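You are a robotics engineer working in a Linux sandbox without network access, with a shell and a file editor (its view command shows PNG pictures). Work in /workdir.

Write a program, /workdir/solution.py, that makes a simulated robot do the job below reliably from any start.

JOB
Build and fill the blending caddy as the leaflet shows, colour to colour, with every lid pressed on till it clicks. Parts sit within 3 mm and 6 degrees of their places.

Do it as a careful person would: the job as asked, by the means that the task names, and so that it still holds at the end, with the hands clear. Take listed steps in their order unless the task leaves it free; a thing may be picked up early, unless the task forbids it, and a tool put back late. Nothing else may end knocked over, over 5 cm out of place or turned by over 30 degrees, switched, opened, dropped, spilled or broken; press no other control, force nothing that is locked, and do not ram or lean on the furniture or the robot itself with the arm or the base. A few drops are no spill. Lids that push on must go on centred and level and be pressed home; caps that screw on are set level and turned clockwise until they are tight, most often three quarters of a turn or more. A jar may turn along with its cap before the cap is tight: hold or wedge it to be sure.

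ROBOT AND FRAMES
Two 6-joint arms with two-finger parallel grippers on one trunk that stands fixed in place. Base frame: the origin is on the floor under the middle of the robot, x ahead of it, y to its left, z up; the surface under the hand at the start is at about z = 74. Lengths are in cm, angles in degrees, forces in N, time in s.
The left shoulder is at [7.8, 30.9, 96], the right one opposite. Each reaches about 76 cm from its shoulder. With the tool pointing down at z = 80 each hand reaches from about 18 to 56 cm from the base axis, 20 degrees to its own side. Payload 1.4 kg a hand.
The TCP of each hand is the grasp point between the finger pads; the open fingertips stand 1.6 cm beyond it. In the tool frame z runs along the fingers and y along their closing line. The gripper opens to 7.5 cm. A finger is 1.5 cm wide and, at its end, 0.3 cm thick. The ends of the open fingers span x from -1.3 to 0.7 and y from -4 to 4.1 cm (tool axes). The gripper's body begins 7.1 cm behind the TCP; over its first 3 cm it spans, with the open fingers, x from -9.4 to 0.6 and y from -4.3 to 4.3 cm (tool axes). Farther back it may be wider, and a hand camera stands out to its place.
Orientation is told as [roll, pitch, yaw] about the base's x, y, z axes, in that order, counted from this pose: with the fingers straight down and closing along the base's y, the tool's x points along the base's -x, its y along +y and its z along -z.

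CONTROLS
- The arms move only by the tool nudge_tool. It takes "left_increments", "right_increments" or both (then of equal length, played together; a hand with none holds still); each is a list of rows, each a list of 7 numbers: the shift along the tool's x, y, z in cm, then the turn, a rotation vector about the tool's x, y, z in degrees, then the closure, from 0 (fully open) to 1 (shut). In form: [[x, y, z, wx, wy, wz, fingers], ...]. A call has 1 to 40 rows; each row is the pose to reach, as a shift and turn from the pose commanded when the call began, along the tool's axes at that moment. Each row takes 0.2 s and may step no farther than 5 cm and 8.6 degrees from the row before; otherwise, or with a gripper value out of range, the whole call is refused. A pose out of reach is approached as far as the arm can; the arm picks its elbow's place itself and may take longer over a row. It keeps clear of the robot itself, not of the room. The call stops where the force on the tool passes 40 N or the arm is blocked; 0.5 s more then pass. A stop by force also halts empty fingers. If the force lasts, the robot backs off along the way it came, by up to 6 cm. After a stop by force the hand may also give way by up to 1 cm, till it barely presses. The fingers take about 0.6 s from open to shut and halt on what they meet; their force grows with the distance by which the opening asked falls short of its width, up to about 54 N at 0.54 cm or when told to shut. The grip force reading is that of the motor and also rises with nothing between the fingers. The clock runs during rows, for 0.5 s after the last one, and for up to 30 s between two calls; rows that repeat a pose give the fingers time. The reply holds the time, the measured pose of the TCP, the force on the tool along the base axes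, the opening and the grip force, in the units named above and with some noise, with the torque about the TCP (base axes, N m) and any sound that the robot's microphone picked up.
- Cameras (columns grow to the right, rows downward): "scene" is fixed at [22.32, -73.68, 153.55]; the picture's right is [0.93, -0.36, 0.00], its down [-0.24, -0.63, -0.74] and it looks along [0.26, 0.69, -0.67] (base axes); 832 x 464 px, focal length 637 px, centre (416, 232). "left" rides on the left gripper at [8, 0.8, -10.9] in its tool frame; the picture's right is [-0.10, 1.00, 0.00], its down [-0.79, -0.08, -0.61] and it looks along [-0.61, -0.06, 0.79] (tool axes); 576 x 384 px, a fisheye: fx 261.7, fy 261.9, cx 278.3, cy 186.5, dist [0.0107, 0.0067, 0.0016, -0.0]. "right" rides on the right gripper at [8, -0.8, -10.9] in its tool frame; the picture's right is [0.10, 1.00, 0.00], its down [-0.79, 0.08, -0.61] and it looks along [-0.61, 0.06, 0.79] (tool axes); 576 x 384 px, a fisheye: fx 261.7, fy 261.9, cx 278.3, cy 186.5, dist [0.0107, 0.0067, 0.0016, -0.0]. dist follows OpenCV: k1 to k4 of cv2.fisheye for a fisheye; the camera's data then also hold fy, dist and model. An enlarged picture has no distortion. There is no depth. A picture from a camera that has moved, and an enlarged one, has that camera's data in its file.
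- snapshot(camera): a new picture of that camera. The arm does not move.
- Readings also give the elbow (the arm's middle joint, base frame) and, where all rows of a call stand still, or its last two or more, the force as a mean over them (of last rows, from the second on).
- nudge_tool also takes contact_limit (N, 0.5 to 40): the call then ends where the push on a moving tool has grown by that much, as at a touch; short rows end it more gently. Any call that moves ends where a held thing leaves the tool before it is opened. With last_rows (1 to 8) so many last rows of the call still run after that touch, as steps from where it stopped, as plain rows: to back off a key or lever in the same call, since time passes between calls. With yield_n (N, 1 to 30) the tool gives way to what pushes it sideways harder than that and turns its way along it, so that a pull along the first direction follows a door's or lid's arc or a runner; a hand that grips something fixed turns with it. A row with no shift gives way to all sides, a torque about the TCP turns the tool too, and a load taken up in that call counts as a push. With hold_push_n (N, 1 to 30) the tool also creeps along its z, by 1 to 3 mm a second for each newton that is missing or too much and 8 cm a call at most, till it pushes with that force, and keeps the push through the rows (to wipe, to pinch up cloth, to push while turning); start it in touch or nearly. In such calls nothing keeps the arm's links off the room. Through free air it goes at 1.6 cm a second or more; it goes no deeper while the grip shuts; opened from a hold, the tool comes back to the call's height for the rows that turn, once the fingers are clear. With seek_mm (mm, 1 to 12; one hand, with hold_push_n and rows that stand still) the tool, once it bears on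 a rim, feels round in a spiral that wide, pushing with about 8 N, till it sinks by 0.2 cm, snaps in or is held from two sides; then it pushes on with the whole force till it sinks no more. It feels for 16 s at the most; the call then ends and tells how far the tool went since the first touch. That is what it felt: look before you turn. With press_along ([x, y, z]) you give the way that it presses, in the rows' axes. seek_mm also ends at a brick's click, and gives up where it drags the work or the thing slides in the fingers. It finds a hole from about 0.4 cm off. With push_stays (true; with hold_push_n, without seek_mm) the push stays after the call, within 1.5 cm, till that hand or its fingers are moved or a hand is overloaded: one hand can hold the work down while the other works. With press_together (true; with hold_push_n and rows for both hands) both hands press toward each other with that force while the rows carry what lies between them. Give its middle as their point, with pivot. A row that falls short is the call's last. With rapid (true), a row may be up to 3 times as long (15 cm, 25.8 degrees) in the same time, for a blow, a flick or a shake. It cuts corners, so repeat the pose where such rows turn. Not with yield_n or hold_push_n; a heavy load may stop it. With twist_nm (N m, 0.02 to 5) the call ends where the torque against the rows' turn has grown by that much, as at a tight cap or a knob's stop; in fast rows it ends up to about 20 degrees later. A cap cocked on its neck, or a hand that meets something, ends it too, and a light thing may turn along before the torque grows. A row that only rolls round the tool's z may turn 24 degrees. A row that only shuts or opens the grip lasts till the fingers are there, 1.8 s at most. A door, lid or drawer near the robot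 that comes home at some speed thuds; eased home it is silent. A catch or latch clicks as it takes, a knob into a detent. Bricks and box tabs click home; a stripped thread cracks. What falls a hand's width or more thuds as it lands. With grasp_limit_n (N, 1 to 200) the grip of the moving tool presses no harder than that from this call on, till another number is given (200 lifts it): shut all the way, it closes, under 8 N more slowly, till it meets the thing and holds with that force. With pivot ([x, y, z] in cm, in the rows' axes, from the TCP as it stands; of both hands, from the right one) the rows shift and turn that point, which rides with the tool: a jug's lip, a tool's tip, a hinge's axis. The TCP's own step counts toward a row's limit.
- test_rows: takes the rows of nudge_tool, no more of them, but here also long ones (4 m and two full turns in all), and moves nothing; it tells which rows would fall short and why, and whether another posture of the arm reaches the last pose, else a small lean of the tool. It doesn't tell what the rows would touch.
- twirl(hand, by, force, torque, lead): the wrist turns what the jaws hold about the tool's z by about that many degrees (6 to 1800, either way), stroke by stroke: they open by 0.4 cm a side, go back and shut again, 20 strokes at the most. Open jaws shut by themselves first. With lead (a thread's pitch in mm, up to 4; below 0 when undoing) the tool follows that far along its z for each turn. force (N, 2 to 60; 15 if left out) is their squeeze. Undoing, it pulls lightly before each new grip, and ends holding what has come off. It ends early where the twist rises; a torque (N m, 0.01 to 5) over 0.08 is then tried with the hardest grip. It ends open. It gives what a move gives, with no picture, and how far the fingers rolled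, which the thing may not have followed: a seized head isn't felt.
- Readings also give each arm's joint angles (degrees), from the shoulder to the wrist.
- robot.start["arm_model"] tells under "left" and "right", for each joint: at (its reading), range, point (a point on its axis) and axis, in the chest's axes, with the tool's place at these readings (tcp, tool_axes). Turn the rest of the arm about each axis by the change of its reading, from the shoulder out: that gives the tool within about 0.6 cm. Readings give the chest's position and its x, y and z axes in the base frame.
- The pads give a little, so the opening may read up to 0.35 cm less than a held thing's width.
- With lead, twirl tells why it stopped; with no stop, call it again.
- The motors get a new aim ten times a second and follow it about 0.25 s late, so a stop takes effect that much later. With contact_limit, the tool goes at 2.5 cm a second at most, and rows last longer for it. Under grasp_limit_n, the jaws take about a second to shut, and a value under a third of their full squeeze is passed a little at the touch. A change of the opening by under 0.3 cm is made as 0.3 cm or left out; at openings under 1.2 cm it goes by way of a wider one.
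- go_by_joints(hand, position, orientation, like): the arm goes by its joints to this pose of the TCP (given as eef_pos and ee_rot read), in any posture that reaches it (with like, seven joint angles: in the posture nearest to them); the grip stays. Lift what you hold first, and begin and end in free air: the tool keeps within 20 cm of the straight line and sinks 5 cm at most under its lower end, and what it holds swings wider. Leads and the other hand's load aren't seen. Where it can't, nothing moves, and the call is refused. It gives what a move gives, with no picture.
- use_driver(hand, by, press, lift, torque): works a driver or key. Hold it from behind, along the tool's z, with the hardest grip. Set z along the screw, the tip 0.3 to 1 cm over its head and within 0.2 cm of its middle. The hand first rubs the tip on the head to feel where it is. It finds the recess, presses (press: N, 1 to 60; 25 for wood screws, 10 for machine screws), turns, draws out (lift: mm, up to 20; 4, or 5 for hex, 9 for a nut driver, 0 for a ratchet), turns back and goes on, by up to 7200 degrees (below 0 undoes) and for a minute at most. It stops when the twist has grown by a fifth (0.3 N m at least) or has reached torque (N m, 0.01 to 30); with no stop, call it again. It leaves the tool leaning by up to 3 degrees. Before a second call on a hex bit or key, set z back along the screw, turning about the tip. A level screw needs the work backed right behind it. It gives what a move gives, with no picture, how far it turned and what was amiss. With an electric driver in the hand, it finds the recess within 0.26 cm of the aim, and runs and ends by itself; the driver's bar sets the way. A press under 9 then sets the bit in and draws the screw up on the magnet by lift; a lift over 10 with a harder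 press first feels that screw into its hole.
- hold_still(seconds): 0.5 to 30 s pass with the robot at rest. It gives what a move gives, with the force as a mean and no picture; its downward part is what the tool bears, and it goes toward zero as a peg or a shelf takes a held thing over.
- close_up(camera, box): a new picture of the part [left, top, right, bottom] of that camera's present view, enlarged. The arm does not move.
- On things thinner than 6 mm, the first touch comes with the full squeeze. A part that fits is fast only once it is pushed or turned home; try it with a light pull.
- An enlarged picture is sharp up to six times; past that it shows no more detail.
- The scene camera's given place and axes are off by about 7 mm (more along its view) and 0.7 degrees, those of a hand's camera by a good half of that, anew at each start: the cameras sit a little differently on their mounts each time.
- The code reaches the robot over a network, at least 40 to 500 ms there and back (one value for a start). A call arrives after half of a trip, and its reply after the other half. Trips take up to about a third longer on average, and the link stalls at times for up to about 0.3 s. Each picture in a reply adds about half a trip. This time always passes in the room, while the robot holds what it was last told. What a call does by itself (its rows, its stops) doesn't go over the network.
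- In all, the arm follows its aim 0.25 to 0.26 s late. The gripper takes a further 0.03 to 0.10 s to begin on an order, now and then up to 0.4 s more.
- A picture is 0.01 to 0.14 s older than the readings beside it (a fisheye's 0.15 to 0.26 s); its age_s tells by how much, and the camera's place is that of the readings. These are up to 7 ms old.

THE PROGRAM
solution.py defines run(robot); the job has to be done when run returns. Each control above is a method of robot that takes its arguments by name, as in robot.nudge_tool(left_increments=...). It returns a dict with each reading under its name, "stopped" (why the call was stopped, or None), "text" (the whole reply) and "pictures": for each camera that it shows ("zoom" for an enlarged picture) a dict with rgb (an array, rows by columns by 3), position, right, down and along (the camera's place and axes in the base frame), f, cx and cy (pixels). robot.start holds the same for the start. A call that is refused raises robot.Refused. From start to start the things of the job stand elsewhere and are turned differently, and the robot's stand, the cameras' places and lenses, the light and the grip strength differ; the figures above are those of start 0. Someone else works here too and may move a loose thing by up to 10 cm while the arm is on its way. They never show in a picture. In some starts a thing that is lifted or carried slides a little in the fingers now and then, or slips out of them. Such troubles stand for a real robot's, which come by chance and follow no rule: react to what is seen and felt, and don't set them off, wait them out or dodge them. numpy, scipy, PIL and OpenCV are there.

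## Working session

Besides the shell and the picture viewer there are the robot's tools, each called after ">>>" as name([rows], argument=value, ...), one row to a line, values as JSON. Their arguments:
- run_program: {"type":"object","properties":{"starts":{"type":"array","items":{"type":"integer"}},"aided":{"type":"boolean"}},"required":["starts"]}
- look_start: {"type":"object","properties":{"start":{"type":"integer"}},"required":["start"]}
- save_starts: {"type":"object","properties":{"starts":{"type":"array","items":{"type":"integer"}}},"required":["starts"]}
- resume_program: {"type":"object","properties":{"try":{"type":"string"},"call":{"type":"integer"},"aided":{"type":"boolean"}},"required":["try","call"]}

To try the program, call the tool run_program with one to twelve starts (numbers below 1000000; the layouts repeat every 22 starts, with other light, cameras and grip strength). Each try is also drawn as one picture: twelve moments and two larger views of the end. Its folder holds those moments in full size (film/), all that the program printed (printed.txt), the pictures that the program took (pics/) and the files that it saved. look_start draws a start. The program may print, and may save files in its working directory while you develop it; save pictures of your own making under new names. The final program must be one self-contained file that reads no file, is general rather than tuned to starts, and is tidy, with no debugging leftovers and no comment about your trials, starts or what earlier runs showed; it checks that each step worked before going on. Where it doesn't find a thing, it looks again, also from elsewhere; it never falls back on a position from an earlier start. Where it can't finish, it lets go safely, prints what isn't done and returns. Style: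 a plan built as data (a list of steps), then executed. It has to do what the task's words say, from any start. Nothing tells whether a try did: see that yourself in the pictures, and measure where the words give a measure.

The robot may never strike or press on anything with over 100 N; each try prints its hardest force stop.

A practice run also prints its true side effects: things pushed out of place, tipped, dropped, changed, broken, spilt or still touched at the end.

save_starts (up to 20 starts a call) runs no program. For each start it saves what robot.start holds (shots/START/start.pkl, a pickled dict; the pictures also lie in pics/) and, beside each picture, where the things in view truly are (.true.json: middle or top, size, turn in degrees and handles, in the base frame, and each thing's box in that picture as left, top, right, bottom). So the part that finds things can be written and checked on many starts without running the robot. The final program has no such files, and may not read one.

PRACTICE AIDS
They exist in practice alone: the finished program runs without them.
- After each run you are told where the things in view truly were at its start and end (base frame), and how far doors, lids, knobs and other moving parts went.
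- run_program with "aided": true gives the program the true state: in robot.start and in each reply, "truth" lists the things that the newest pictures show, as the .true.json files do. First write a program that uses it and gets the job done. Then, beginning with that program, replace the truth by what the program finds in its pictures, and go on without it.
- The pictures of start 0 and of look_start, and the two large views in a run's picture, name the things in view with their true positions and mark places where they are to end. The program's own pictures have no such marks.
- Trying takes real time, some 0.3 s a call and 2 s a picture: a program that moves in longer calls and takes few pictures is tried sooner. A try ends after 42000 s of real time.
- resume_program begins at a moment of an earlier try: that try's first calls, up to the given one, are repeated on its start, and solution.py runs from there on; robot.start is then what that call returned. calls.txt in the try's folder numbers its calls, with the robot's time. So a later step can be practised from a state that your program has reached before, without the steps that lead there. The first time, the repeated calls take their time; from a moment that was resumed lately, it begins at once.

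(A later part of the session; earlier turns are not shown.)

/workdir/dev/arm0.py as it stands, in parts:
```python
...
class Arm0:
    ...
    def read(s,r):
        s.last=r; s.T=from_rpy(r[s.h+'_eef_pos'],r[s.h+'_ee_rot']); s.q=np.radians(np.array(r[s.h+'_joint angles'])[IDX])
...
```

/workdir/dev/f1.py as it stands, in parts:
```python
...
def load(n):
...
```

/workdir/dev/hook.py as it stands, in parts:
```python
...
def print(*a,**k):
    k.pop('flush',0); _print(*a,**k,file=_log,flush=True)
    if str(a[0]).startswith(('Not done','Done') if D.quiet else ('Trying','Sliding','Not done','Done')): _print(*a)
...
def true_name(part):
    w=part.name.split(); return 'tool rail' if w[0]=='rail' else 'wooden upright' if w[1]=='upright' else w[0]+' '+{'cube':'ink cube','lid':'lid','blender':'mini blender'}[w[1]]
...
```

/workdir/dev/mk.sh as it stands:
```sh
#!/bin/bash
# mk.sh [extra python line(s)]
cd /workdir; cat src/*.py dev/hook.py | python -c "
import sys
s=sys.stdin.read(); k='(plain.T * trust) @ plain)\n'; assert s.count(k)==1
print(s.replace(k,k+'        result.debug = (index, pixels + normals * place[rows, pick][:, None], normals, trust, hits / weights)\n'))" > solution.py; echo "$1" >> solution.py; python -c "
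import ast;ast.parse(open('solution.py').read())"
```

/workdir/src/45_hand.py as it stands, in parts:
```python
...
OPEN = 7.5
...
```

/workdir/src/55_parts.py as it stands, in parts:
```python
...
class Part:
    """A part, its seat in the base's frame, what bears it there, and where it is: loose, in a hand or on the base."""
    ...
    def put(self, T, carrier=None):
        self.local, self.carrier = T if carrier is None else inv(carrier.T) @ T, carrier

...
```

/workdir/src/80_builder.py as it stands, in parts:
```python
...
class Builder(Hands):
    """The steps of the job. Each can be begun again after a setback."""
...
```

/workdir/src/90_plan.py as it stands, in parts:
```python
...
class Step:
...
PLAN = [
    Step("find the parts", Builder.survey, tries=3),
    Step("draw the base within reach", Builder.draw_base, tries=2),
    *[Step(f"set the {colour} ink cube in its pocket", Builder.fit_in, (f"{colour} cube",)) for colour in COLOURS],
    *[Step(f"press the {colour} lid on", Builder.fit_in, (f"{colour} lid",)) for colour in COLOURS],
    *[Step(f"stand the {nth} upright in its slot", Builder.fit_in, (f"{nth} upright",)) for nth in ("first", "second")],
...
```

View /workdir/runs/030_start74/film.png

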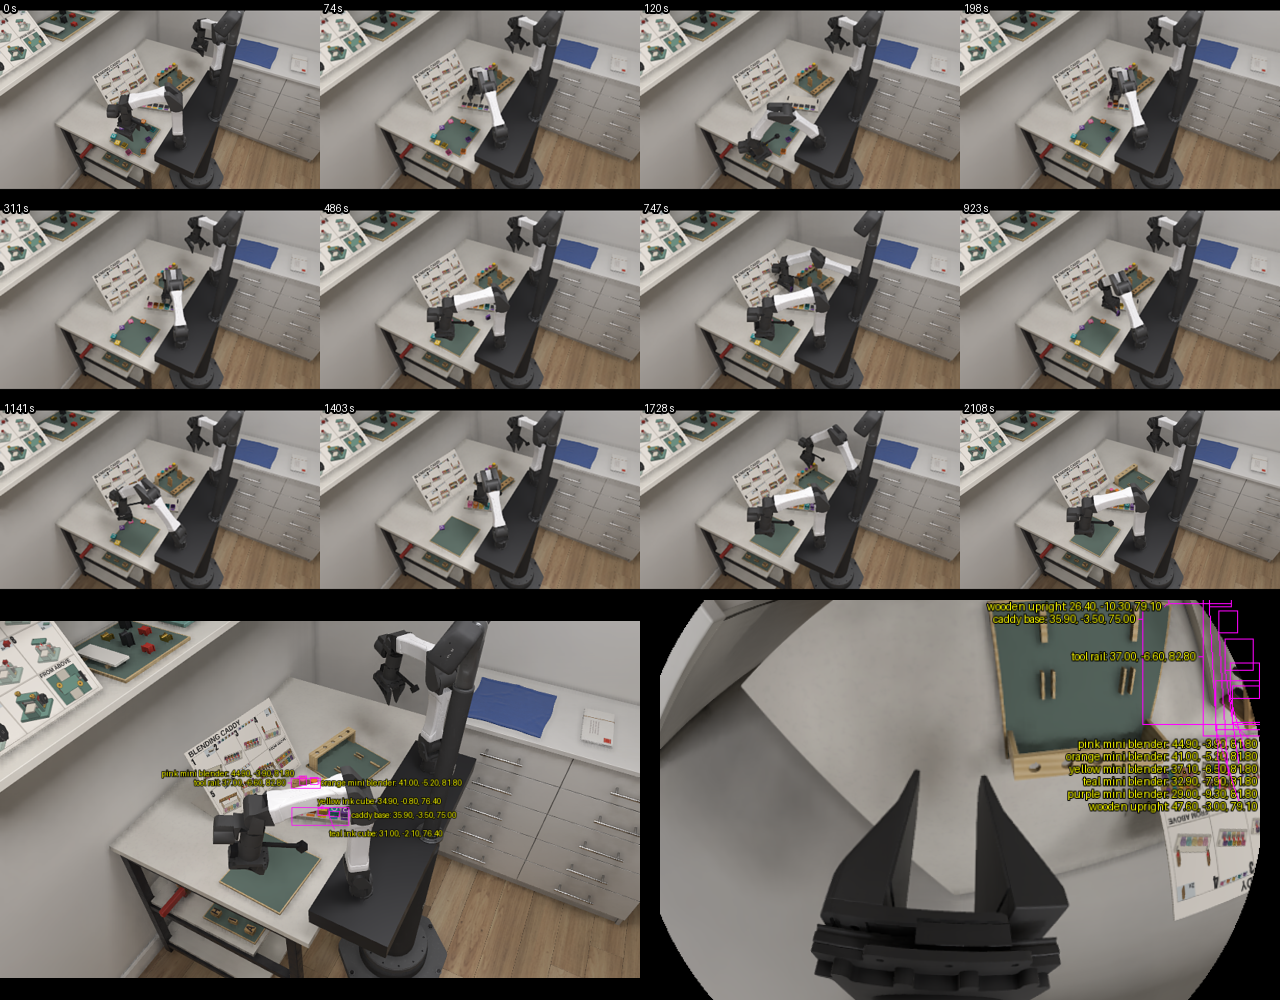

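View /workdir/runs/030_start70/film.png

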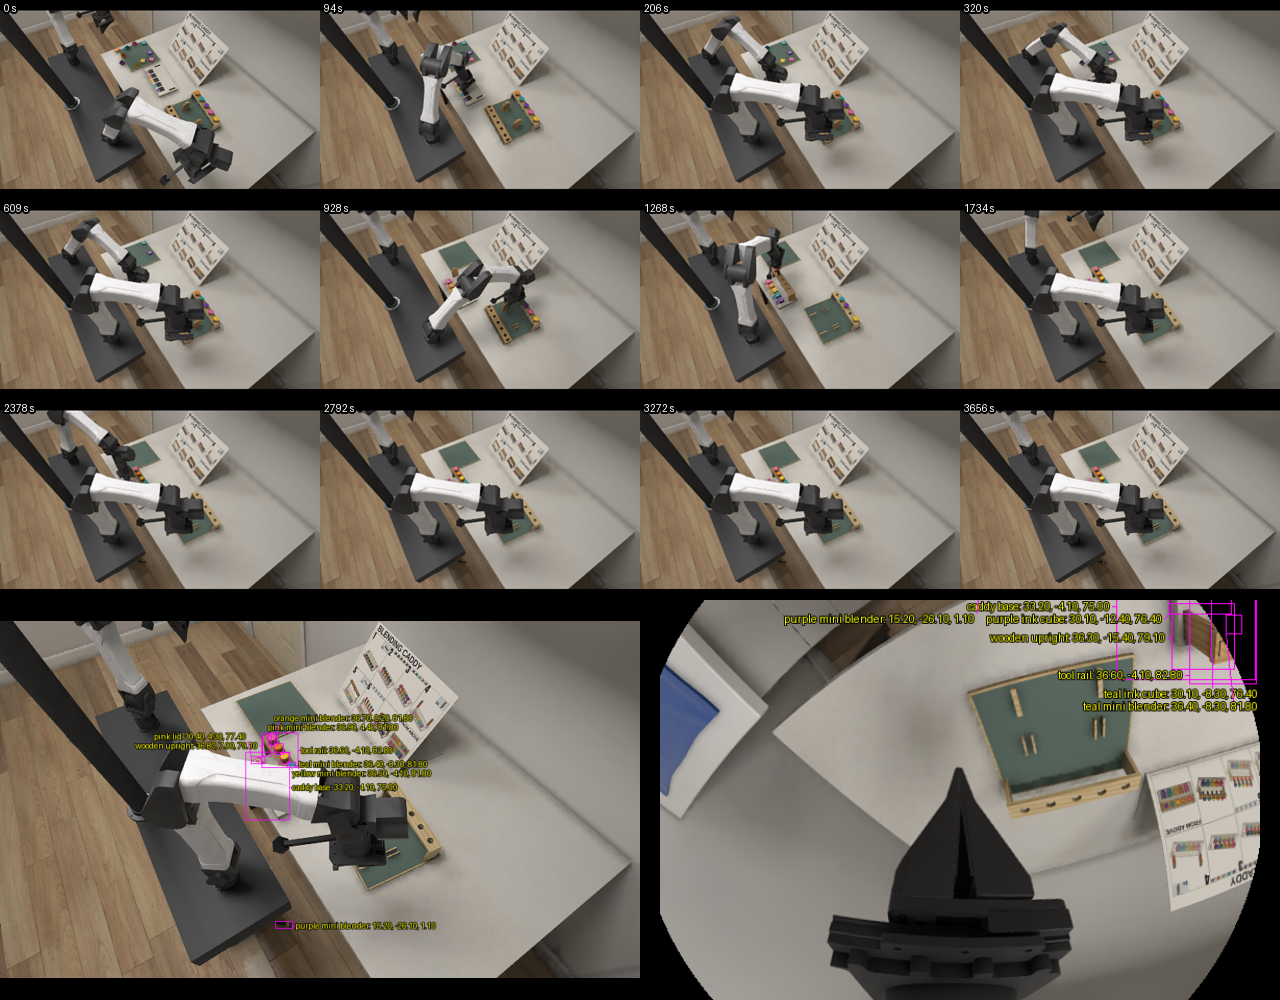

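```bash
cd /workdir; awk '$2>350 && $2<960 {printf "%s:%s%s ", $1,$2,($4=="close_up"?"P":"")}' runs/030_start74/calls.txt; echo; echo; awk '$2>1380 && $2<1620 {printf "%s:%s%s ", $1,$2,($4=="close_up"?"P":"")}' runs/030_start70/calls.txt; echo; cat src/45_hand.py; sed -n 1,86p src/60_scene.py
```

```text
200:359.6 201:359.7P 202:366.6 203:366.7P 204:373.8 205:379.5 206:379.5P 207:381.2 208:382.3 209:383.5 210:384.7 211:386.8 212:388.0 213:389.1 214:391.9 215:393.7 216:393.7P 217:401.1 218:401.1P 219:402.8 220:404.1 221:405.5 222:406.9 223:408.2 224:409.6 225:410.9 226:412.3 227:413.7 228:415.0 229:416.4 230:418.6 231:423.9 232:429.7 233:435.9 234:435.9P 235:440.9 236:442.1 237:444.5 238:445.6 239:446.8 240:449.4 241:451.1 242:451.2P 243:456.2 244:456.2P 245:457.9 246:459.2 247:460.6 248:462.0 249:463.3 250:464.7 251:466.1 252:467.4 253:468.8 254:470.1 255:471.5 256:473.7 257:480.1 258:485.9 259:490.5 260:490.6P 261:492.2 262:493.4 263:494.6 264:496.7 265:497.9 266:499.1 267:501.6 268:503.4 269:503.4P 270:506.2 271:506.2P 272:507.9 273:509.1 274:510.4 275:511.8 276:513.1 277:514.5 278:515.9 279:517.2 280:518.6 281:520.0 282:521.3 283:522.9 284:525.1 285:531.4 286:533.4 287:533.4P 288:535.0 289:536.2 290:537.4 291:539.5 292:540.7 293:541.9 294:544.6 295:546.4 296:546.5P 297:549.8 298:549.9P 299:551.5 300:552.7 301:554.0 302:555.4 303:556.8 304:558.1 305:559.5 306:560.9 307:562.2 308:563.6 309:565.0 310:566.5 311:568.7 312:577.1 313:578.9 314:579.0P 315:591.0 316:593.4 317:593.4P 318:605.3 319:608.1 320:608.1P 321:619.4 322:623.7 323:629.9 324:629.9P 325:636.6 326:637.9 327:639.7 328:641.1 329:642.4 330:644.4 331:652.5 332:658.0 333:663.9 334:664.0P 335:673.7 336:679.4 337:685.5 338:685.6P 339:690.5 340:691.6 341:692.8 342:694.9 343:696.1 344:697.3 345:700.0 346:701.8 347:701.9P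 348:708.1 349:708.1P 350:709.8 351:710.9 352:712.3 353:713.7 354:715.0 355:716.4 356:717.8 357:719.1 358:720.5 359:721.8 360:723.2 361:724.6 362:726.7 363:736.0 364:737.8 365:737.9P 366:742.9 367:744.1 368:746.2 369:747.4 370:748.5 371:751.3 372:753.1 373:753.1P 374:759.4 375:759.5P 376:761.1 377:762.5 378:763.8 379:765.2 380:766.6 381:767.9 382:769.3 383:770.9 384:773.0 385:781.9 386:788.3 387:792.6 388:792.7P 389:794.3 390:795.5 391:796.7 392:797.8 393:799.0 394:801.2 395:802.3 396:803.5 397:806.5 398:808.2 399:808.3P 400:810.2 401:810.2P 402:811.9 403:813.1 404:814.4 405:815.8 406:817.1 407:818.5 408:819.9 409:821.2 410:822.6 411:824.0 412:825.4 413:826.7 414:828.3 415:830.4 416:839.2 417:843.3 418:849.9 419:849.9P 420:851.6 421:852.7 422:854.9 423:856.1 424:857.2 425:860.0 426:861.8 427:861.8P 428:862.0P 429:864.1 430:865.5 431:867.4 432:869.9 433:869.9P 434:871.4 435:872.6 436:873.9 437:875.3 438:876.7 439:878.0 440:879.4 441:880.8 442:882.1 443:883.5 444:885.5 445:890.4 446:897.0 447:903.1 448:903.2P 449:914.9 450:920.8 451:920.9P 452:922.5 453:923.7 454:924.9 455:927.0 456:928.2 457:931.0 458:932.8 459:932.8P 460:935.4 461:935.4P 462:937.1 463:938.2 464:939.6 465:941.0 466:942.3 467:943.7 468:945.1 469:946.4 470:947.8 471:949.1 472:950.5 473:952.7 474:959.5 

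817:1380.4 818:1382.0 819:1384.3 820:1384.4P 821:1394.8 822:1400.2 823:1400.3P 824:1402.2 825:1403.4 826:1405.6 827:1408.9 828:1412.3 829:1412.4P 830:1418.3 831:1418.4P 832:1418.8P 833:1420.8 834:1422.0 835:1422.1P 836:1423.8 837:1425.1 838:1426.3 839:1427.5 840:1428.8 841:1430.0 842:1432.1 843:1433.5 844:1435.0 845:1436.5 846:1438.3 847:1440.2 848:1442.0 849:1443.8 850:1445.8 851:1447.6 852:1449.1 853:1450.6 854:1452.2 855:1453.7 856:1455.3 857:1457.4 858:1457.5P 859:1467.3 860:1472.7 861:1472.8P 862:1474.6 863:1476.8 864:1478.0 865:1481.3 866:1484.9 867:1485.0P 868:1489.9 869:1491.4 870:1492.8 871:1495.7 872:1495.8P 873:1505.8 874:1506.0P 875:1520.4 876:1520.6P 877:1531.2 878:1533.4 879:1533.5P 880:1536.3 881:1536.4P 882:1539.1 883:1539.2P 884:1539.5P 885:1542.8 886:1543.0P 887:1543.2P 888:1546.1 889:1546.3P 890:1546.5P 891:1549.8 892:1552.0 893:1552.2P 894:1554.7 895:1554.8P 896:1558.1 897:1558.2P 898:1560.8 899:1560.9P 900:1563.4 901:1563.5P 902:1567.0 903:1576.2 904:1576.3P 905:1588.3 906:1588.4P 907:1600.1 908:1600.2P 909:1614.4 910:1614.5P 911:1618.6 912:1618.8P 
# ---------------------------------------------------------------- the hand

OPEN = 7.5
# Cuts through a finger: z, back x, front x, thickness.
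FINGER = ((1.6, -0.55, 0.65, 0.25), (-1.2, -3.1, 0.65, 0.72), (-3.4, -5.0, 0.65, 1.6), (-5.3, -9.4, 0.65, 2.35),
          (-6.9, -9.4, 0.65, 2.35))
FINGERTIP = np.array([(-0.55, 0, 1.6), (0.65, 0, 1.6)])
BETWEEN_PADS = np.array([(x, 0, z) for x in (-0.55, 0, 0.65) for z in (0, 0.8, 1.6)])
# Where the robot keeps its hands from going: its stand and the mounts of its shoulders.
TRUNK = [hull(corners((35, 120, 60), (0, 0, 57)))] + [hull(corners((40, 14, 24), (0, y, 90))) for y in (-31, 31)]


@functools.lru_cache(256)
def hand_shape(gap):
    """The hand in the tool's frame. Its solids leave out the camera, whose view they block."""
    cuts = [np.array([(x, gap / 2 + y, z) for x in (back, front) for y in (0, thick)])
            for z, back, front, thick in FINGER]
    pieces = [np.vstack(pair) * (1, side, 1) for pair in zip(cuts, cuts[1:]) for side in (1, -1)]
    pieces += [corners((10.2, 8.8, 3), (-4.4, 0, -7.9)), corners((7.6, 5.8, 12), (-5.4, 0, -15))]
    shape = Shape()
    for piece in pieces:
        shape.solid(piece)
    shape.done()
    camera = [corners((3.2, 4.6, 3.2), (8.5, 0, -11.8)), corners((8, 1, 1), (3, 0, -12))]
    points = [skin(piece, 0.7 if k < 2 else 2.5) for k, piece in enumerate(pieces + camera)]
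    shape.points = np.unique(np.vstack(points).round(2), axis=0)
    return shape


def fingers_shape(gap):
    """The outline of the fingers as the hand's own camera sees it."""
    shape, face = Shape(0.15), unit(X - Z)
    edges = (((0.70, 2.06, -4.5), (0.66, 0.80, -1.4), Y), ((0.62, 0.70, -0.8), (0.65, 0.27, 1.45), Y),
             ((-0.52, -0.025, 1.4), (-3.75, 0.12, -2.5), -Y), ((0.6, 0.02, 1.44), (0.6, 0.18, 1.44), Z))
    for mirror in np.array([(1, 1, 1), (1, -1, 1)]):
        for start, end, out in edges:
            shape.line((start + Y * gap / 2) * mirror, (end + Y * gap / 2) * mirror, face, out * mirror,
                       PAINT, "dark", weight=4 if out is Z else 1)
    return shape.done()


def pinch(tips, yaw, pitch, bite):
    """The tool's pose with the fingertips reaching down to a point and gripping the stretch above it."""
    T = pose(rot(Z * yaw) @ rot(Y * pitch) @ DOWN, tips) @ shift((-0.05, 0, bite / 2 - 1.6))
    return raised(T, tips[2] - apply(T, FINGERTIP)[:, 2].min())


# ---------------------------------------------------------------- the table

CELL = 0.5
LEVELS = (TABLE + 0.5, BASE_TOP, BASE_TOP + 1.7, BASE_TOP + 7.3)  # the tops on which a fallen part may lie
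GRID = np.stack(np.meshgrid(np.arange(14, 72, CELL), np.arange(-62, 62, CELL), 0.0, indexing="ij"), -1)[:, :, 0]


def cell_of(points):
    return np.clip(np.rint((points[..., :2] - GRID[0, 0, :2]) / CELL), 0, np.array(GRID.shape[:2]) - 1).astype(int)


def footprint(points, margin=0.0):
    """The cells of the map that lie under these points' hull or within a margin of it."""
    mask = np.ones(GRID.shape[:2], np.uint8)
    cv2.fillConvexPoly(mask, cv2.convexHull(cell_of(points)[:, ::-1].astype(np.int32)), 0)
    return cv2.distanceTransform(mask, cv2.DIST_L2, 5) * CELL <= margin


def depth_in(mask):
    """For each cell, how far it lies inside the mask (below zero: outside)."""
    inner, outer = (cv2.distanceTransform(m.astype(np.uint8), cv2.DIST_L2, 5) for m in (mask, ~mask))
    return (inner - outer + np.where(mask, -0.5, 0.5)) * CELL


def vote(views, height, test):
    """For each cell, in what share of the views that show it its colour at this height passes the test."""
    points, yes, total = GRID + Z * height, 0, 0
    for view in views:
        steep = unit(view.eye - points)[..., 2] > 0.5
        seen = steep & view.shows(points.reshape(-1, 3)).reshape(steep.shape)
        yes, total = yes + seen * test(view.colours(points)), total + seen
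    return yes / np.maximum(total, 1)


def slab(points, margin, top):
    """The smallest level box round these points, as a shape and its pose."""
    centre, size, angle = cv2.minAreaRect(points[:, :2].astype(np.float32))
    size = np.r_[np.add(size, 2 * margin), top - TABLE]
    return box(size, (0, 0, -size[2] / 2)), flat(*centre, top, rad(angle))


def find_leaflet(views):
    """The board that leans behind the work, by its two rows of drawings, as a list of shape and pose."""
    lean, columns = rot(Y * rad(29)), (15, 5, -5, -15)
    inked = [(0, y + aside, z) for y in columns for z in (5.5, 8, 19) for aside in (-2, 2)]
    blank = [(0, y + aside, z) for y in columns for z in (1.8, 15.2, 24) for aside in (-2, 2)]
    feet = np.array([(x, y, TABLE) for x in np.arange(48, 86, 1.5) for y in np.arange(-40, 46, 1.5)])
    yaws = rad(np.arange(-40, 41, 5))
    scores = np.zeros((len(yaws), len(feet)))
    for view, (k, yaw) in itertools.product(views, enumerate(yaws)):
        for points, sign in ((inked, 1), (blank, -1)):
            scores[k] += sign * view.lookup(view.ink, feet[:, None] + points @ (rot(Z * yaw) @ lean).T).mean(1)
    k, foot = np.unravel_index(scores.argmax(), scores.shape)
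    board = box((3, 45, 33), (0, 0, 15))
    return [(board, pose(rot(Z * yaws[k]) @ lean, feet[foot]))] if scores.max() > 0.8 else []


class Scene:
    """What is known of the things on the table."""

    def __init__(self):
        self.base = Part("base", None, base_shape(), np.eye(4))
        self.parts = {part.name: part for part in kit()}
        self.trays, self.rack, self.leaflet = [], [], []
        self.bare = self.mats = self.table = np.ones(GRID.shape[:2], bool)

    def chart(self, views):
        """Finds the leaflet, the trays, the bare table round the base, and so the table's extent."""
        self.leaflet = find_leaflet(views)
        mat = depth_in(vote(views, MAT, lambda hsv: likeness(hsv, "mat") > 0.5) > 0.45) > 0.7
        count, labels = cv2.connectedComponents((depth_in(mat) > -4).astype(np.uint8))
        mats = [GRID[mat & (labels == k)] for k in range(1, count)]
        self.trays, self.mats = [slab(cells, 1.3, MAT) for cells in mats if len(cells) * CELL ** 2 > 60], mat
        plain = vote(views, TABLE, lambda hsv: (hsv[..., 1] < 0.13) & (hsv[..., 2] > 0.36)) > 0.45
        plain |= footprint(apply(self.base.T, self.base.shape.points), 1.0)
        labels = cv2.connectedComponents((depth_in(plain) > 1).astype(np.uint8))[1]
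        self.bare = depth_in(labels == labels[tuple(cell_of(self.base.T[:3, 3]))]) > -1.2
        trays = [apply(T, shape.points) for shape, T in self.trays]
        self.table = footprint(np.vstack([GRID[self.bare], *trays]), 0.0)
        for points in trays + [apply(T, shape.points) for shape, T in self.leaflet]:
            self.bare &= ~footprint(points)

    def loose(self, without=()):
        return [part for part in self.parts.values()
                if part.carrier is None and part.local is not None and part not in without]
```

```bash
cd /workdir; awk '$2>300 && $2<362 {printf "%s:%s%s ", $1,$2,($4=="close_up"?"P":"")}' runs/030_start74/calls.txt; echo; sed -n 109,284p src/60_scene.py
```

```text
169:300.7 170:301.8 171:303.0 172:304.2 173:305.3 174:306.7 175:308.1 176:309.4 177:310.8 178:312.2 179:313.5 180:314.9 181:316.4 182:318.4 183:318.5P 184:321.1 185:327.6 186:327.6P 187:329.3 188:330.4 189:332.4 190:333.6 191:336.3 192:338.1 193:338.1P 194:340.8 195:342.2 196:344.1 197:345.5 198:349.0 199:349.0P 200:359.6 201:359.7P 

    def ground(self):
        """What fingertips may come very close to."""
        base = [(self.base.shape, self.base.T)] if self.base.local is not None else []
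        return joined([(TABLETOP, np.eye(4))] + base + self.trays + self.rack + self.leaflet)

    def things(self, without=()):
        """The parts that are in no hand."""
        parts = self.loose(without)
        parts += [part for part in self.parts.values() if part.carrier is self.base and part not in without]
        return joined([(TABLETOP, shift(-9 * Z))] + [(part.shape, part.T) for part in parts])

    def fixtures(self, without=()):
        """The solids of the parts that are in no hand, and of the rack."""
        return self.things(without).solids[1:] + [solid for shape, T in self.rack for solid in placed(shape.solids, T)]

    def blockers(self, without=()):
        """The solids that may hide a part from a camera."""
        there = self.base.local is not None and self.base not in without
        return self.fixtures(without) + (placed(self.base.shape.solids, self.base.T) if there else [])

    def taken(self, points, without=()):
        """Which of these points are in or just over another known thing."""
        solids = self.fixtures(without)
        return np.min([outside(points, solid) for solid in solids] or [np.full(len(points), 9)], axis=0) < 0.25

    def vacant(self, cells, without=()):
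        """For each cell of the map, how far it lies inside these cells and from the loose parts."""
        cells = cells & self.table & (GRID[..., 0] > 20)
        for part in self.loose(without):
            cells = cells & ~footprint(apply(part.T, part.shape.points), 0.5)
        return depth_in(cells)

    def clearings(self, part):
        """Spots near a part's seat where there is room to lay it down, each with the map of that room."""
        seat, spots = (self.base.T @ part.seat)[:3, 3], []
        beside = ~footprint(apply(self.base.T, self.base.shape.points), 0.5)
        for cells, height in ((self.bare, TABLE), (self.mats, MAT)):
            depth = self.vacant(cells & beside, [part])
            spots += [(spot + Z * height, depth) for spot in GRID[::8, ::8][depth[::8, ::8] > 3.2]]
        return sorted(spots, key=lambda entry: norm(entry[0] - seat))[:24]

    def lying(self, part, T):
        """The ways in which a small part seen at T may lie: flat, or leaning on the edge of a tray."""
        for shape, tray in self.trays:
            local, half = apply(inv(tray), T[:3, 3])[:2], shape.points[:, :2].max(0)
            out = local - np.clip(local, 1 - half, half - 1)
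            if norm(out) < 3.5:
                leaning = turned(levelled(T, TABLE + 0.65), np.cross(Z, unit(tray[:3, :2] @ out)) * rad(20), T[:3, 3])
                return [levelled(T, MAT)] + [leaning] * int(norm(out) > 0) + [levelled(T, TABLE)] * int(norm(out) > 2)
        return [levelled(T, TABLE)]

    def posts(self, views):
        """The likeliest poses of boards that stand on a tray, by where all views see wood at several heights."""
        wood = np.mean([vote(views, MAT + height, lambda hsv: likeness(hsv, "wood")) for height in (2, 3.5, 5, 6.5)], 0)
        free = (depth_in(self.mats) > -3) & ~self.taken((GRID + Z * (MAT + 3)).reshape(-1, 3)).reshape(wood.shape)
        yaws, board, found = rad(np.arange(0, 180, 10)), np.linspace(-2 * Y, 2 * Y, 7), []
        cells = GRID[free]
        scores = np.zeros((len(yaws), len(cells)))
        for (k, yaw), (x, weight) in itertools.product(enumerate(yaws), ((0, 1), (-2, -0.3), (2, -0.3))):
            scores[k] += weight * wood[tuple(cell_of(cells[:, None] + (board + X * x) @ rot(Z * yaw).T).T)].mean(0)
        while len(found) < 5 and scores.size and scores.max() > 0.3:
            k, cell = np.unravel_index(scores.argmax(), scores.shape)
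            found.append(flat(*cells[cell, :2], MAT, yaws[k]))
            scores[:, norm(cells - cells[cell], axis=1) < 4] = 0
        return found

    def guesses(self, part, views, cells):
        """The merit, view and pose of each fit of a part that is worth a closer look."""
        rest, small = shift(Z * part.kind.foot), part.kind in (CUBE, LID)
        spots = GRID[cells]
        spots = spots[~self.taken(spots + apply(rest, part.centre), [part])]
        solids, fits = self.blockers([part]), []
        posts = self.posts(views) if part.kind is UPRIGHT else []
        if part.kind is BLENDER:
            solids = solids + [hull(corners((200, 200, 1), Z * (part.kind.foot + HANDLE - 0.9)))]
        for view in views:
            for T in posts or candidates(view, part.shape, rest, spots, 2 if part.kind is RAIL else 4, solids):
                for guess in self.lying(part, T) if small else [T]:
                    found = fit(view, part.shape, guess, spread(0.4, 0.3, 5 if small else 1.5, 7), solids)
                    if found.good(0.4, 20):
                        fits.append((merit(found) - 0.005 * norm(view.eye - T[:3, 3]), view, found.T))
        return fits

    def spot(self, parts, views, cells):
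        """Gives each of these parts the likeliest place on these cells that no other part has."""
        ranked = []
        for part in parts:
            part.put(None)
        for part in parts:
            fits = self.guesses(part, views, cells)
            for score, view, T in fits:
                backing = [s for s, other, U in fits if other is not view and norm(U[:2, 3] - T[:2, 3]) < 1.8]
                ranked.append((score + 0.4 * max(backing + [0.2]), part, T))
        for _, part, T in sorted(ranked, key=lambda entry: -entry[0]):
            if part.local is None and not self.taken(apply(T, part.centre)[None])[0]:
                part.put(T)

    def sightings(self, part, view, spots, count):
        """Rough poses in which a part may have come to rest on these spots, by the colours in a view."""
        solids, below = self.blockers([part]), self.below(part)
        rests = [shift(Z * height) for height in (part.kind.foot, BASE_TOP + part.seat[2, 3])]
        rests += [raised(T, level) for T in part.rests() for level in LEVELS]
        found = []
        for rest in rests:
            for T in candidates(view, part.shape, rest, spots, count, solids):
                new = all(apart(T, other) > 1 for other in found)
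                if new and room(below, part.shape, T) < 1.3 and not self.buried(part, T):
                    found.append(T)
        return found

    def below(self, part):
        return joined([(self.ground(), np.eye(4)), (self.things([part]), np.eye(4))])

    def buried(self, part, T):
        """Whether a part at T would have its middle inside something else."""
        return clearance(apply(T, part.centre)[None], [*TABLETOP.solids, *self.blockers([part])]) < -0.15

    def recognise(self, part, view, around, radius):
        """The best fit in a near view of a part that may lie in any way within a radius of a point."""
        solids, below = self.blockers([part]), self.below(part)
        spots = GRID[self.table & (norm(GRID[..., :2] - around[:2], axis=2) < radius)]

        def tried(T, turn):
            middle = apply(T, part.centre)
            sigma = hinged(np.eye(3), T[:3, 3] - middle) @ spread(0.3, 1, 6, 4 if part.kind is RAIL else 9)
            sigma[:3, 2] = 1.2 * unit(middle - view.eye)
            found = fit(view, part.shape, turned(T, turn, middle), sigma, solids)
            afloat = max(room(below, part.shape, found.T), TABLE - apply(found.T, part.shape.points)[:, 2].min())
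            found.share *= np.clip(1.8 - afloat, 0, 1) * (not self.buried(part, found.T))
            return found

        fits = [Fit(np.eye(4))]
        for T in self.sightings(part, view, spots, 3):
            yaws = range(0, 360, 180 if part.kind is UPRIGHT else 30) if 0.5 < tilt_of(T) < 2 else (0, 30, 60)
            fits += [tried(T, Z * rad(yaw)) for yaw in yaws[:1 if part.kind is RAIL else None]]
            if max(fits, key=evidence).good(0.9, 150):
                break
        for _ in range(2):
            leads = sorted(fits, key=lambda found: found.count * found.share)[-3:]
            if not max(fits, key=evidence).good(0.9, 100):
                leans = [rot(Z * k * math.pi / 4) @ X * rad(8 if part.kind is RAIL else 20) for k in range(8)]
                fits += [tried(lead.T, lean) for lead in leads for lean in leans if lead.good(0.3, 10)]
        return max(fits, key=evidence)

    def hints(self, part, views):
        """A few points at which wide views show something like a part that is lying in any way."""
        solids, points = self.blockers([part]), []
        fits = [fit(view, part.shape, T, spread(0.5, 0.6, 5, 10), solids)
                for view in views for T in self.sightings(part, view, GRID[self.table], 2)]
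        for found in sorted(fits, key=lambda found: found.count * found.share, reverse=True):
            point = apply(found.T, part.centre)
            if all(norm(point - other) > 5 for other in points):
                points.append(point)
        return points[:3]

    def spot_all(self, views):
        """Finds the rail, the blenders that hang side by side in their rack, and then the rest."""
        blenders = [part for part in self.parts.values() if part.kind is BLENDER]
        self.spot([self.parts["rail"]] + blenders, views, self.table)
        seen = {part: part.T[:3, 3] for part in blenders if part.local is not None}
        rows = [[part for part in seen if norm(seen[part] - point) < 20] for point in seen.values()]
        row = max(rows, key=len, default=[])
        if len(row) > 2:
            self.spot([part for part in blenders if part not in row], views,
                      footprint(np.array([seen[part] for part in row]), 6))
            feet = np.array([part.T[:3, 3] for part in blenders if part.local is not None])
            along = np.linalg.svd(feet[:, :2] - feet[:, :2].mean(0))[2][0]
            top = flat(*feet[:, :2].mean(0), np.median(feet[:, 2]) + HANDLE, math.atan2(along[1], along[0]))
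            self.rack = [(box((25, 4.4, 7), -3.5 * Z), top)]
        self.spot([part for part in self.parts.values() if part.kind in (CUBE, LID, UPRIGHT)], views, self.table)


TABLETOP = box((200, 200, 10), (0, 0, TABLE - 5))
```

>>> save_starts(starts=[74,70])

```text
shots/74: start.pkl, pics/000_scene.true.json, pics/000_right.true.json, pics/000_left.true.json
shots/70: start.pkl, pics/000_scene.true.json, pics/000_right.true.json, pics/000_left.true.json
```

```bash
cd /workdir; ls dev; cat > dev/resume.py <<'E'

# ---- resume hook: RESUME=(start, [seated parts], lost part, last)
def resume(number, seated, lost, last):
    first=pickle.load(open(f'/workdir/shots/{number}/start.pkl','rb'))
    def init(self,robot):
        D.B=self; now=robot.start
        print('TRUTH',[(t['name'],t['centre'],t['yaw'],t['tilt']) for t in now.get('truth') or () if t['name']==true_name(Part(lost,None,None,None))])
        class R:
            start=first; Refused=robot.Refused
            def __getattr__(s,k): return getattr(robot,k)
        _init(self,R())
        for a in self.arms: a.read(now); a.aim=a.q.copy(); a.closure=1-a.gap/OPEN
    Builder.__init__=init
    def fix(self):
        for name in seated:
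            p=self.scene.parts[name]; p.local,p.carrier,p.fast=p.seat.copy(),self.base,True
        p=self.scene.parts[lost]; p.put(None); p.last=np.array(last,float)
    PLAN[:]=[PLAN[0],Step('fix',fix),Step('fit '+lost,Builder.fit_in,(lost,))]
E
cat > solution.py <<'E'
def run(robot):
    print(sorted(robot.start))
    print(robot.start['text'][-600:])
    r=robot.snapshot(camera='scene')
    for t in r.get('truth') or (): print(t)
    robot.snapshot(camera='left'); robot.snapshot(camera='right')
E
```

```text
a.txt
a1.py
arm0.py
arm1.py
b.txt
b1.py
b2.py
b3.py
c1.pkl
c1.py
c2.py
c3.py
c9.py
cal5.pkl
d1.py
d2.py
drops.py
e1.py
e2.py
e3.py
e30.py
e31.py
e32.py
e33.py
e34.py
e35.py
ed.py
edit1.py
edit2.py
edit3.py
edit4.py
ends.py
exp1.py
exp2.py
exp3.py
exp4.py
exp5.py
f1.py
f2.py
f3.py
f4.py
f5.py
f6.py
final.sh
g1.py
g2.py
g3.py
g4.py
g5.py
g6.py
h1.py
h2.py
hook.py
k1.py
k2.py
k3.py
k4.py
kin.py
l1.py
l2.py
lay.py
leaf.py
leaflet.png
lib.py
lint.py
mine_020_start1.pkl
mine_020_start6.pkl
mk.sh
mont.py
mont0.png
mont1.png
mont2.png
mont3.png
p1.py
pecks.py
pics.py
r1.py
rect.py
s1.py
s3.py
s4.py
s5.py
st.py
sum.py
t.png
t1.png
t1.py
t2.png
t2.py
t3.out
t3.py
tile.py
top.py
v0.py
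vm.py
vs.py
```

>>> resume_program(try="030_start74", call=325, aided=true)

```text
start 74: the program ran to its end; ended at 637 s after 3 calls; force stops 1, the hardest at 87 N; side effects: bc base is still touched; picture: runs/032_start74/film.png
truly, at the start (base frame, cm): caddy base middle [39.8, -1.9, 75.0], turned -164.0 degrees; pink ink cube middle [34.7, 43.4, 75.7], turned -24.0 degrees; pink mini blender middle [45.8, -36.7, 80.0], turned -105.0 degrees; orange ink cube middle [26.9, 38.7, 75.9], turned -66.0 degrees; orange mini blender middle [49.4, -23.3, 80.0], turned -105.0 degrees; yellow ink cube middle [39.8, 40.5, 75.9], turned 89.0 degrees; yellow mini blender middle [44.6, -41.1, 80.0], turned -105.0 degrees; teal ink cube middle [29.9, 21.1, 75.9], turned -96.0 degrees; teal mini blender middle [48.2, -27.8, 80.0], turned -105.0 degrees; purple ink cube middle [28.6, 29.5, 75.9], turned 149.0 degrees; purple mini blender middle [47.0, -32.2, 80.0], turned -105.0 degrees; wooden upright middle [39.9, -24.1, 79.3], turned -105.0 degrees; wooden upright middle [36.7, -35.7, 79.3], turned -105.0 degrees; tool rail middle [30.3, -27.7, 76.2], turned -105.0 degrees; pink lid middle [47.1, 22.0, 75.4], turned -128.0 degrees; orange lid middle [39.4, 18.1, 75.4], turned 4.0 degrees
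truly, at the end (base frame, cm): caddy base middle [35.9, -3.5, 75.0], turned -161.0 degrees; pink ink cube middle [42.9, 2.0, 76.4], turned -161.0 degrees; pink mini blender middle [45.8, -36.7, 80.0], turned -105.0 degrees; orange ink cube middle [38.9, 0.5, 76.4], turned 109.0 degrees; orange mini blender middle [49.4, -23.3, 80.0], turned -105.0 degrees; yellow ink cube middle [34.9, -0.8, 76.4], turned 19.0 degrees; yellow mini blender middle [44.6, -41.1, 80.0], turned -105.0 degrees; teal ink cube middle [31.0, -2.1, 76.4], turned -161.0 degrees; teal mini blender middle [48.2, -27.8, 80.0], turned -105.0 degrees; purple ink cube middle [29.6, 6.8, 75.6], turned -29.0 degrees; purple mini blender middle [47.0, -32.2, 80.0], turned -105.0 degrees; wooden upright middle [39.9, -24.1, 79.3], turned -105.0 degrees; wooden upright middle [36.7, -35.7, 79.3], turned -105.0 degrees; pink lid middle [47.1, 22.0, 75.4], turned -128.0 degrees; orange lid middle [39.4, 18.1, 75.4], turned 4.0 degrees; yellow lid middle [44.9, 40.8, 75.4], turned -168.0 degrees
0.0, -70.0]
chest position: [-0.01, 0.01, 95.99]
chest axes: [[1.0, 0.0, 0.0002], [0.0, 1.0, 0.0], [-0.0002, 0.0, 1.0]]
stops so far: 1, the hardest at 87 N
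stopped in row 16 (right hand): the force on the tool passed its limit at 87 N (the readings are from after the stop); the commanded pose is now the measured one
{'name': 'caddy base', 'centre': [35.9, -3.5, 75.0], 'size': [25.2, 13.0, 2.0], 'yaw': -161.0, 'tilt': 0, 'foot_top_z': [74.0, 76.0]}
{'name': 'pink ink cube', 'centre': [42.9, 2.0, 76.4], 'size': [3.3, 3.3, 2.1], 'yaw': -161.0, 'tilt': 0, 'foot_top_z': [75.4, 77.5]}
{'name': 'pink mini blender', 'centre': [45.8, -36.7, 80.0], 'size': [2.7, 2.7, 7.5], 'yaw': -105.0, 'tilt': 0, 'foot_top_z': [76.3, 83.8]}
{'name': 'orange ink cube', 'centre': [38.9, 0.5, 76.4], 'size': [3.3, 3.3, 2.1], 'yaw': 109.0, 'tilt': 0, 'foot_top_z': [75.4, 77.5]}
{'name': 'orange mini blender', 'centre': [49.4, -23.3, 80.0], 'size': [2.7, 2.7, 7.5], 'yaw': -105.0, 'tilt': 0, 'foot_top_z': [76.3, 83.8]}
{'name': 'yellow ink cube', 'centre': [34.9, -0.8, 76.4], 'size': [3.3, 3.3, 2.1], 'yaw': 19.0, 'tilt': 0, 'foot_top_z': [75.4, 77.5]}
{'name': 'yellow mini blender', 'centre': [44.6, -41.1, 80.0], 'size': [2.7, 2.7, 7.5], 'yaw': -105.0, 'tilt': 0, 'foot_top_z': [76.3, 83.8]}
{'name': 'teal ink cube', 'centre': [31.0, -2.1, 76.4], 'size': [3.3, 3.3, 2.1], 'yaw': -161.0, 'tilt': 0, 'foot_top_z': [75.4, 77.5]}
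{'name': 'teal mini blender', 'centre': [48.2, -27.8, 80.0], 'size': [2.7, 2.7, 7.5], 'yaw': -105.0, 'tilt': 0, 'foot_top_z': [76.3, 83.8]}
{'name': 'purple ink cube', 'centre': [29.6, 6.8, 75.6], 'size': [3.3, 3.3, 2.1], 'yaw': -29.0, 'tilt': 90, 'foot_top_z': [74.0, 77.3]}
{'name': 'purple mini blender', 'centre': [47.0, -32.2, 80.0], 'size': [2.7, 2.7, 7.5], 'yaw': -105.0, 'tilt': 0, 'foot_top_z': [76.3, 83.8]}
{'name': 'wooden upright', 'centre': [39.9, -24.1, 79.3], 'size': [1.0, 4.4, 8.8], 'yaw': -105.0, 'tilt': 0, 'foot_top_z': [74.9, 83.7]}
{'name': 'wooden upright', 'centre': [36.7, -35.7, 79.3], 'size': [1.0, 4.4, 8.8], 'yaw': -105.0, 'tilt': 0, 'foot_top_z': [74.9, 83.7]}
{'name': 'tool rail', 'centre': [30.3, -27.7, 76.2], 'size': [24.8, 4.2, 1.0], 'yaw': -105.0, 'tilt': 0, 'foot_top_z': [75.7, 76.7]}
{'name': 'pink lid', 'centre': [47.1, 22.0, 75.4], 'size': [3.3, 3.3, 1.1], 'yaw': -128.0, 'tilt': 0, 'foot_top_z': [74.9, 76.0]}
{'name': 'orange lid', 'centre': [39.4, 18.1, 75.4], 'size': [3.3, 3.3, 1.1], 'yaw': 4.0, 'tilt': 0, 'foot_top_z': [74.9, 76.0]}
```

```bash
cd /workdir; cp bak/solution_030.py solution.py; ls runs/032_start74 runs/032_start74/pics | head -80; cat runs/032_start74/printed.txt | head -12 | cut -c1-600
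```

```text
runs/032_start74:
calls.txt
film
film.png
pics
printed.txt
solution.py

runs/032_start74/pics:
371_scene.json
371_scene.png
372_left.json
372_left.png
373_right.json
373_right.png
['arm_model', 'chest axes', 'chest position', 'left_ee_rot', 'left_eef_pos', 'left_elbow', 'left_finger_gap', 'left_grasp_force', 'left_joint angles', 'left_wrist_force', 'left_wrist_torque', 'pictures', "right joints allow a turn about the tool's z of", 'right_ee_rot', 'right_eef_pos', 'right_elbow', 'right_finger_gap', 'right_grasp_force', 'right_joint angles', 'right_wrist_force', 'right_wrist_torque', 'stopped', 'stopped in row 16 (right hand)', 'stops so far', 't', 'text', 'truth']
4, 50.5]
right_wrist_force: [-3.0, -2.7, 9.9]
right_wrist_torque: [-1.43, 0.66, -0.27]
right_finger_gap: 3.94
right_grasp_force: 0.1
right_joint angles: [56.1, 32.6, 0.0, 144.8, -60.1, 85.8, 2.6]
right_elbow: [15.1, -16.5, 118.21]
right joints allow a turn about the tool's z of: [30.0, -70.0]
chest position: [-0.01, 0.01, 95.99]
chest axes: [[1.0, 0.0, 0.0002], [0.0, 1.0, 0.0], [-0.0002, 0.0, 1.0]]
stops so far: 1, the hardest at 87 N
```

View /workdir/runs/032_start74/film.png

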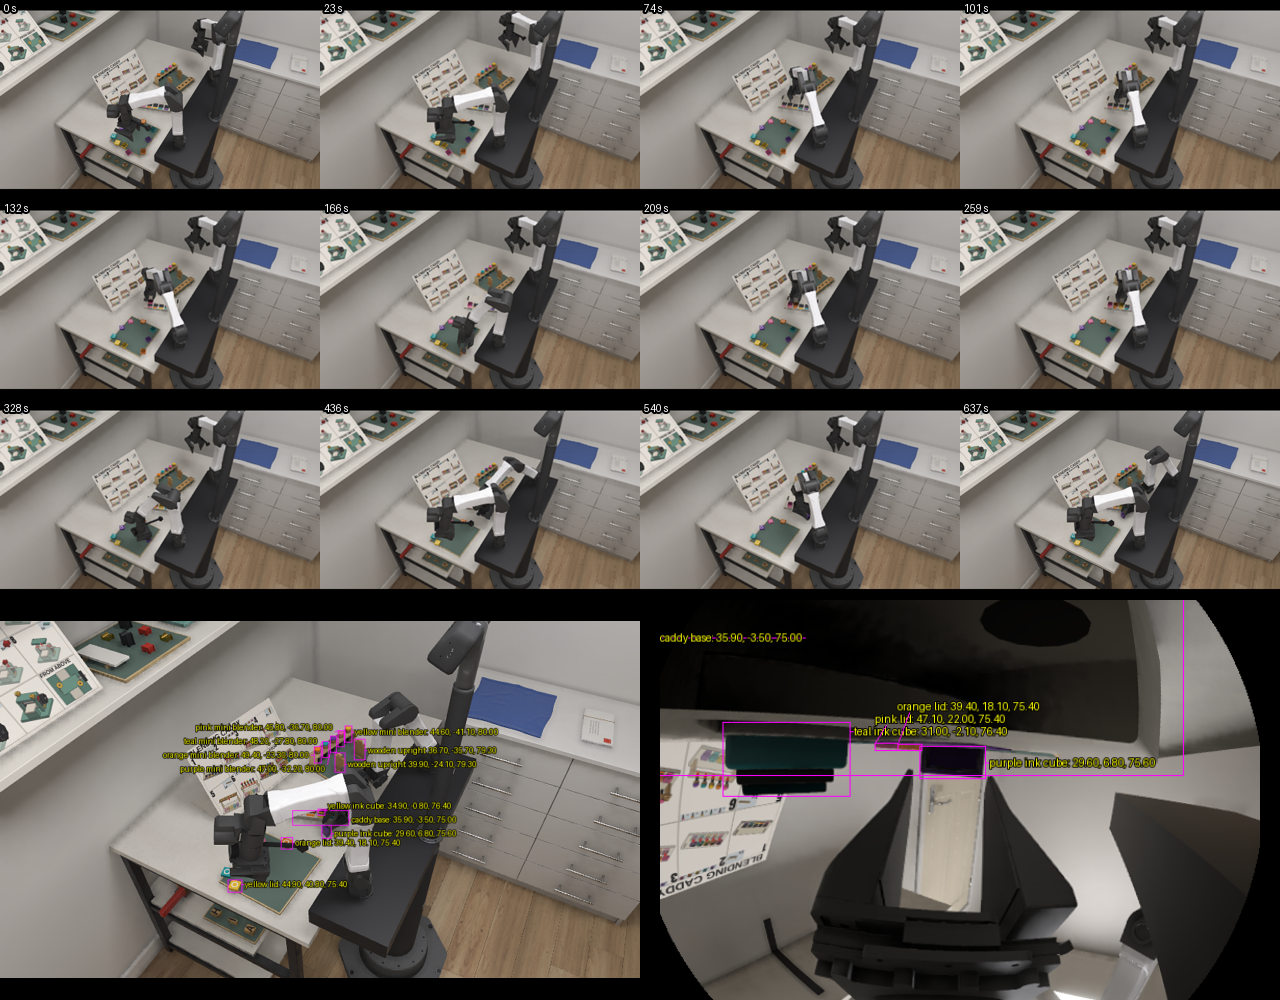

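```bash
cd /workdir; dev/mk.sh "$(cat dev/resume.py)
resume(74,['pink cube','orange cube','yellow cube','teal cube'],'purple cube',(29,24,76))"; tail -5 solution.py
```

```text
        for name in seated:
            p=self.scene.parts[name]; p.local,p.carrier,p.fast=p.seat.copy(),self.base,True
        p=self.scene.parts[lost]; p.put(None); p.last=np.array(last,float)
    PLAN[:]=[PLAN[0],Step('fix',fix),Step('fit '+lost,Builder.fit_in,(lost,))]
resume(74,['pink cube','orange cube','yellow cube','teal cube'],'purple cube',(29,24,76))
```

>>> resume_program(try="030_start74", call=197, aided=true)

```text
start 74: the program ran to its end; ended at 356 s after 12 calls; force stops 0; side effects: none; picture: runs/033_start74/film.png
truly, at the start (base frame, cm): caddy base middle [39.8, -1.9, 75.0], turned -164.0 degrees; pink ink cube middle [34.7, 43.4, 75.7], turned -24.0 degrees; pink mini blender middle [45.8, -36.7, 80.0], turned -105.0 degrees; orange ink cube middle [26.9, 38.7, 75.9], turned -66.0 degrees; orange mini blender middle [49.4, -23.3, 80.0], turned -105.0 degrees; yellow ink cube middle [39.8, 40.5, 75.9], turned 89.0 degrees; yellow mini blender middle [44.6, -41.1, 80.0], turned -105.0 degrees; teal ink cube middle [29.9, 21.1, 75.9], turned -96.0 degrees; teal mini blender middle [48.2, -27.8, 80.0], turned -105.0 degrees; purple ink cube middle [28.6, 29.5, 75.9], turned 149.0 degrees; purple mini blender middle [47.0, -32.2, 80.0], turned -105.0 degrees; wooden upright middle [39.9, -24.1, 79.3], turned -105.0 degrees; wooden upright middle [36.7, -35.7, 79.3], turned -105.0 degrees; tool rail middle [30.3, -27.7, 76.2], turned -105.0 degrees; pink lid middle [47.1, 22.0, 75.4], turned -128.0 degrees; orange lid middle [39.4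, 18.1, 75.4], turned 4.0 degrees
truly, at the end (base frame, cm): caddy base middle [35.9, -3.5, 75.0], turned -161.0 degrees; pink ink cube middle [42.9, 2.0, 76.4], turned -161.0 degrees; pink mini blender middle [45.8, -36.7, 80.0], turned -105.0 degrees; orange ink cube middle [38.9, 0.5, 76.4], turned 109.0 degrees; orange mini blender middle [49.4, -23.3, 80.0], turned -105.0 degrees; yellow ink cube middle [34.9, -0.8, 76.4], turned 19.0 degrees; yellow mini blender middle [44.6, -41.1, 80.0], turned -105.0 degrees; teal ink cube middle [31.0, -2.1, 76.4], turned -161.0 degrees; teal mini blender middle [48.2, -27.8, 80.0], turned -105.0 degrees; purple ink cube middle [25.2, 27.5, 75.6], turned 121.0 degrees; purple mini blender middle [47.0, -32.2, 80.0], turned -105.0 degrees; wooden upright middle [39.9, -24.1, 79.3], turned -105.0 degrees; wooden upright middle [36.7, -35.7, 79.3], turned -105.0 degrees; tool rail middle [30.3, -27.7, 76.2], turned -105.0 degrees; pink lid middle [47.1, 22.0, 75.4], turned -128.0 degrees; orange lid middle [39.4, 18.1, 75.4], turned 4.0 degrees
Trying to find the parts: a move was refused: -0.0013333333333334085 is not a number from 0 to 1.
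Trying to find the parts: a move was refused: -0.0013333333333334085 is not a number from 0 to 1.
Trying to find the parts: a move was refused: -0.0013333333333334085 is not a number from 0 to 1.
Not done STEP find the parts
Not done: find the parts; fix; fit purple cube
```

```bash
cd /workdir; sed -i 's|a.closure=1-a.gap/OPEN|a.closure=max(0,min(1,1-a.gap/OPEN))|' dev/resume.py; dev/mk.sh "$(cat dev/resume.py)
resume(74,['pink cube','orange cube','yellow cube','teal cube'],'purple cube',(28,28,77))"
```

```text
(no output)
```

>>> resume_program(try="030_start74", call=197, aided=true)

```text
start 74: the program ran to its end; ended at 467 s after 88 calls; force stops 0; side effects: none; picture: runs/034_start74/film.png
truly, at the start (base frame, cm): caddy base middle [39.8, -1.9, 75.0], turned -164.0 degrees; pink ink cube middle [34.7, 43.4, 75.7], turned -24.0 degrees; pink mini blender middle [45.8, -36.7, 80.0], turned -105.0 degrees; orange ink cube middle [26.9, 38.7, 75.9], turned -66.0 degrees; orange mini blender middle [49.4, -23.3, 80.0], turned -105.0 degrees; yellow ink cube middle [39.8, 40.5, 75.9], turned 89.0 degrees; yellow mini blender middle [44.6, -41.1, 80.0], turned -105.0 degrees; teal ink cube middle [29.9, 21.1, 75.9], turned -96.0 degrees; teal mini blender middle [48.2, -27.8, 80.0], turned -105.0 degrees; purple ink cube middle [28.6, 29.5, 75.9], turned 149.0 degrees; purple mini blender middle [47.0, -32.2, 80.0], turned -105.0 degrees; wooden upright middle [39.9, -24.1, 79.3], turned -105.0 degrees; wooden upright middle [36.7, -35.7, 79.3], turned -105.0 degrees; tool rail middle [30.3, -27.7, 76.2], turned -105.0 degrees; pink lid middle [47.1, 22.0, 75.4], turned -128.0 degrees; orange lid middle [39.4, 18.1, 75.4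], turned 4.0 degrees
truly, at the end (base frame, cm): caddy base middle [35.9, -3.5, 75.0], turned -161.0 degrees; pink ink cube middle [42.9, 2.0, 76.4], turned -161.0 degrees; pink mini blender middle [45.8, -36.7, 80.0], turned -105.0 degrees; orange ink cube middle [38.9, 0.5, 76.4], turned 109.0 degrees; orange mini blender middle [49.4, -23.3, 80.0], turned -105.0 degrees; yellow ink cube middle [34.9, -0.8, 76.4], turned 19.0 degrees; yellow mini blender middle [44.6, -41.1, 80.0], turned -105.0 degrees; teal ink cube middle [31.0, -2.1, 76.4], turned -161.0 degrees; teal mini blender middle [48.2, -27.8, 80.0], turned -105.0 degrees; purple ink cube middle [25.2, 27.5, 75.6], turned 121.0 degrees; purple mini blender middle [47.0, -32.2, 80.0], turned -105.0 degrees; wooden upright middle [39.9, -24.1, 79.3], turned -105.0 degrees; wooden upright middle [36.7, -35.7, 79.3], turned -105.0 degrees; tool rail middle [30.3, -27.7, 76.2], turned -105.0 degrees; pink lid middle [47.1, 22.0, 75.4], turned -128.0 degrees; orange lid middle [39.4, 18.1, 75.4], turned 4.0 degrees
Trying to find the parts: the fingers are not seen clearly.
Trying to find the parts: the fingers are not seen clearly.
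Trying to find the parts: the fingers are not seen clearly.
Not done STEP find the parts
Not done: find the parts; fix; fit purple cube
```

```bash
cd /workdir; sed -i 's|a.closure=max(0,min(1,1-a.gap/OPEN))|a.closure=0.0|' dev/resume.py; dev/mk.sh "$(cat dev/resume.py)
resume(74,['pink cube','orange cube','yellow cube','teal cube'],'purple cube',(28,28,77))"
```

```text
(no output)
```

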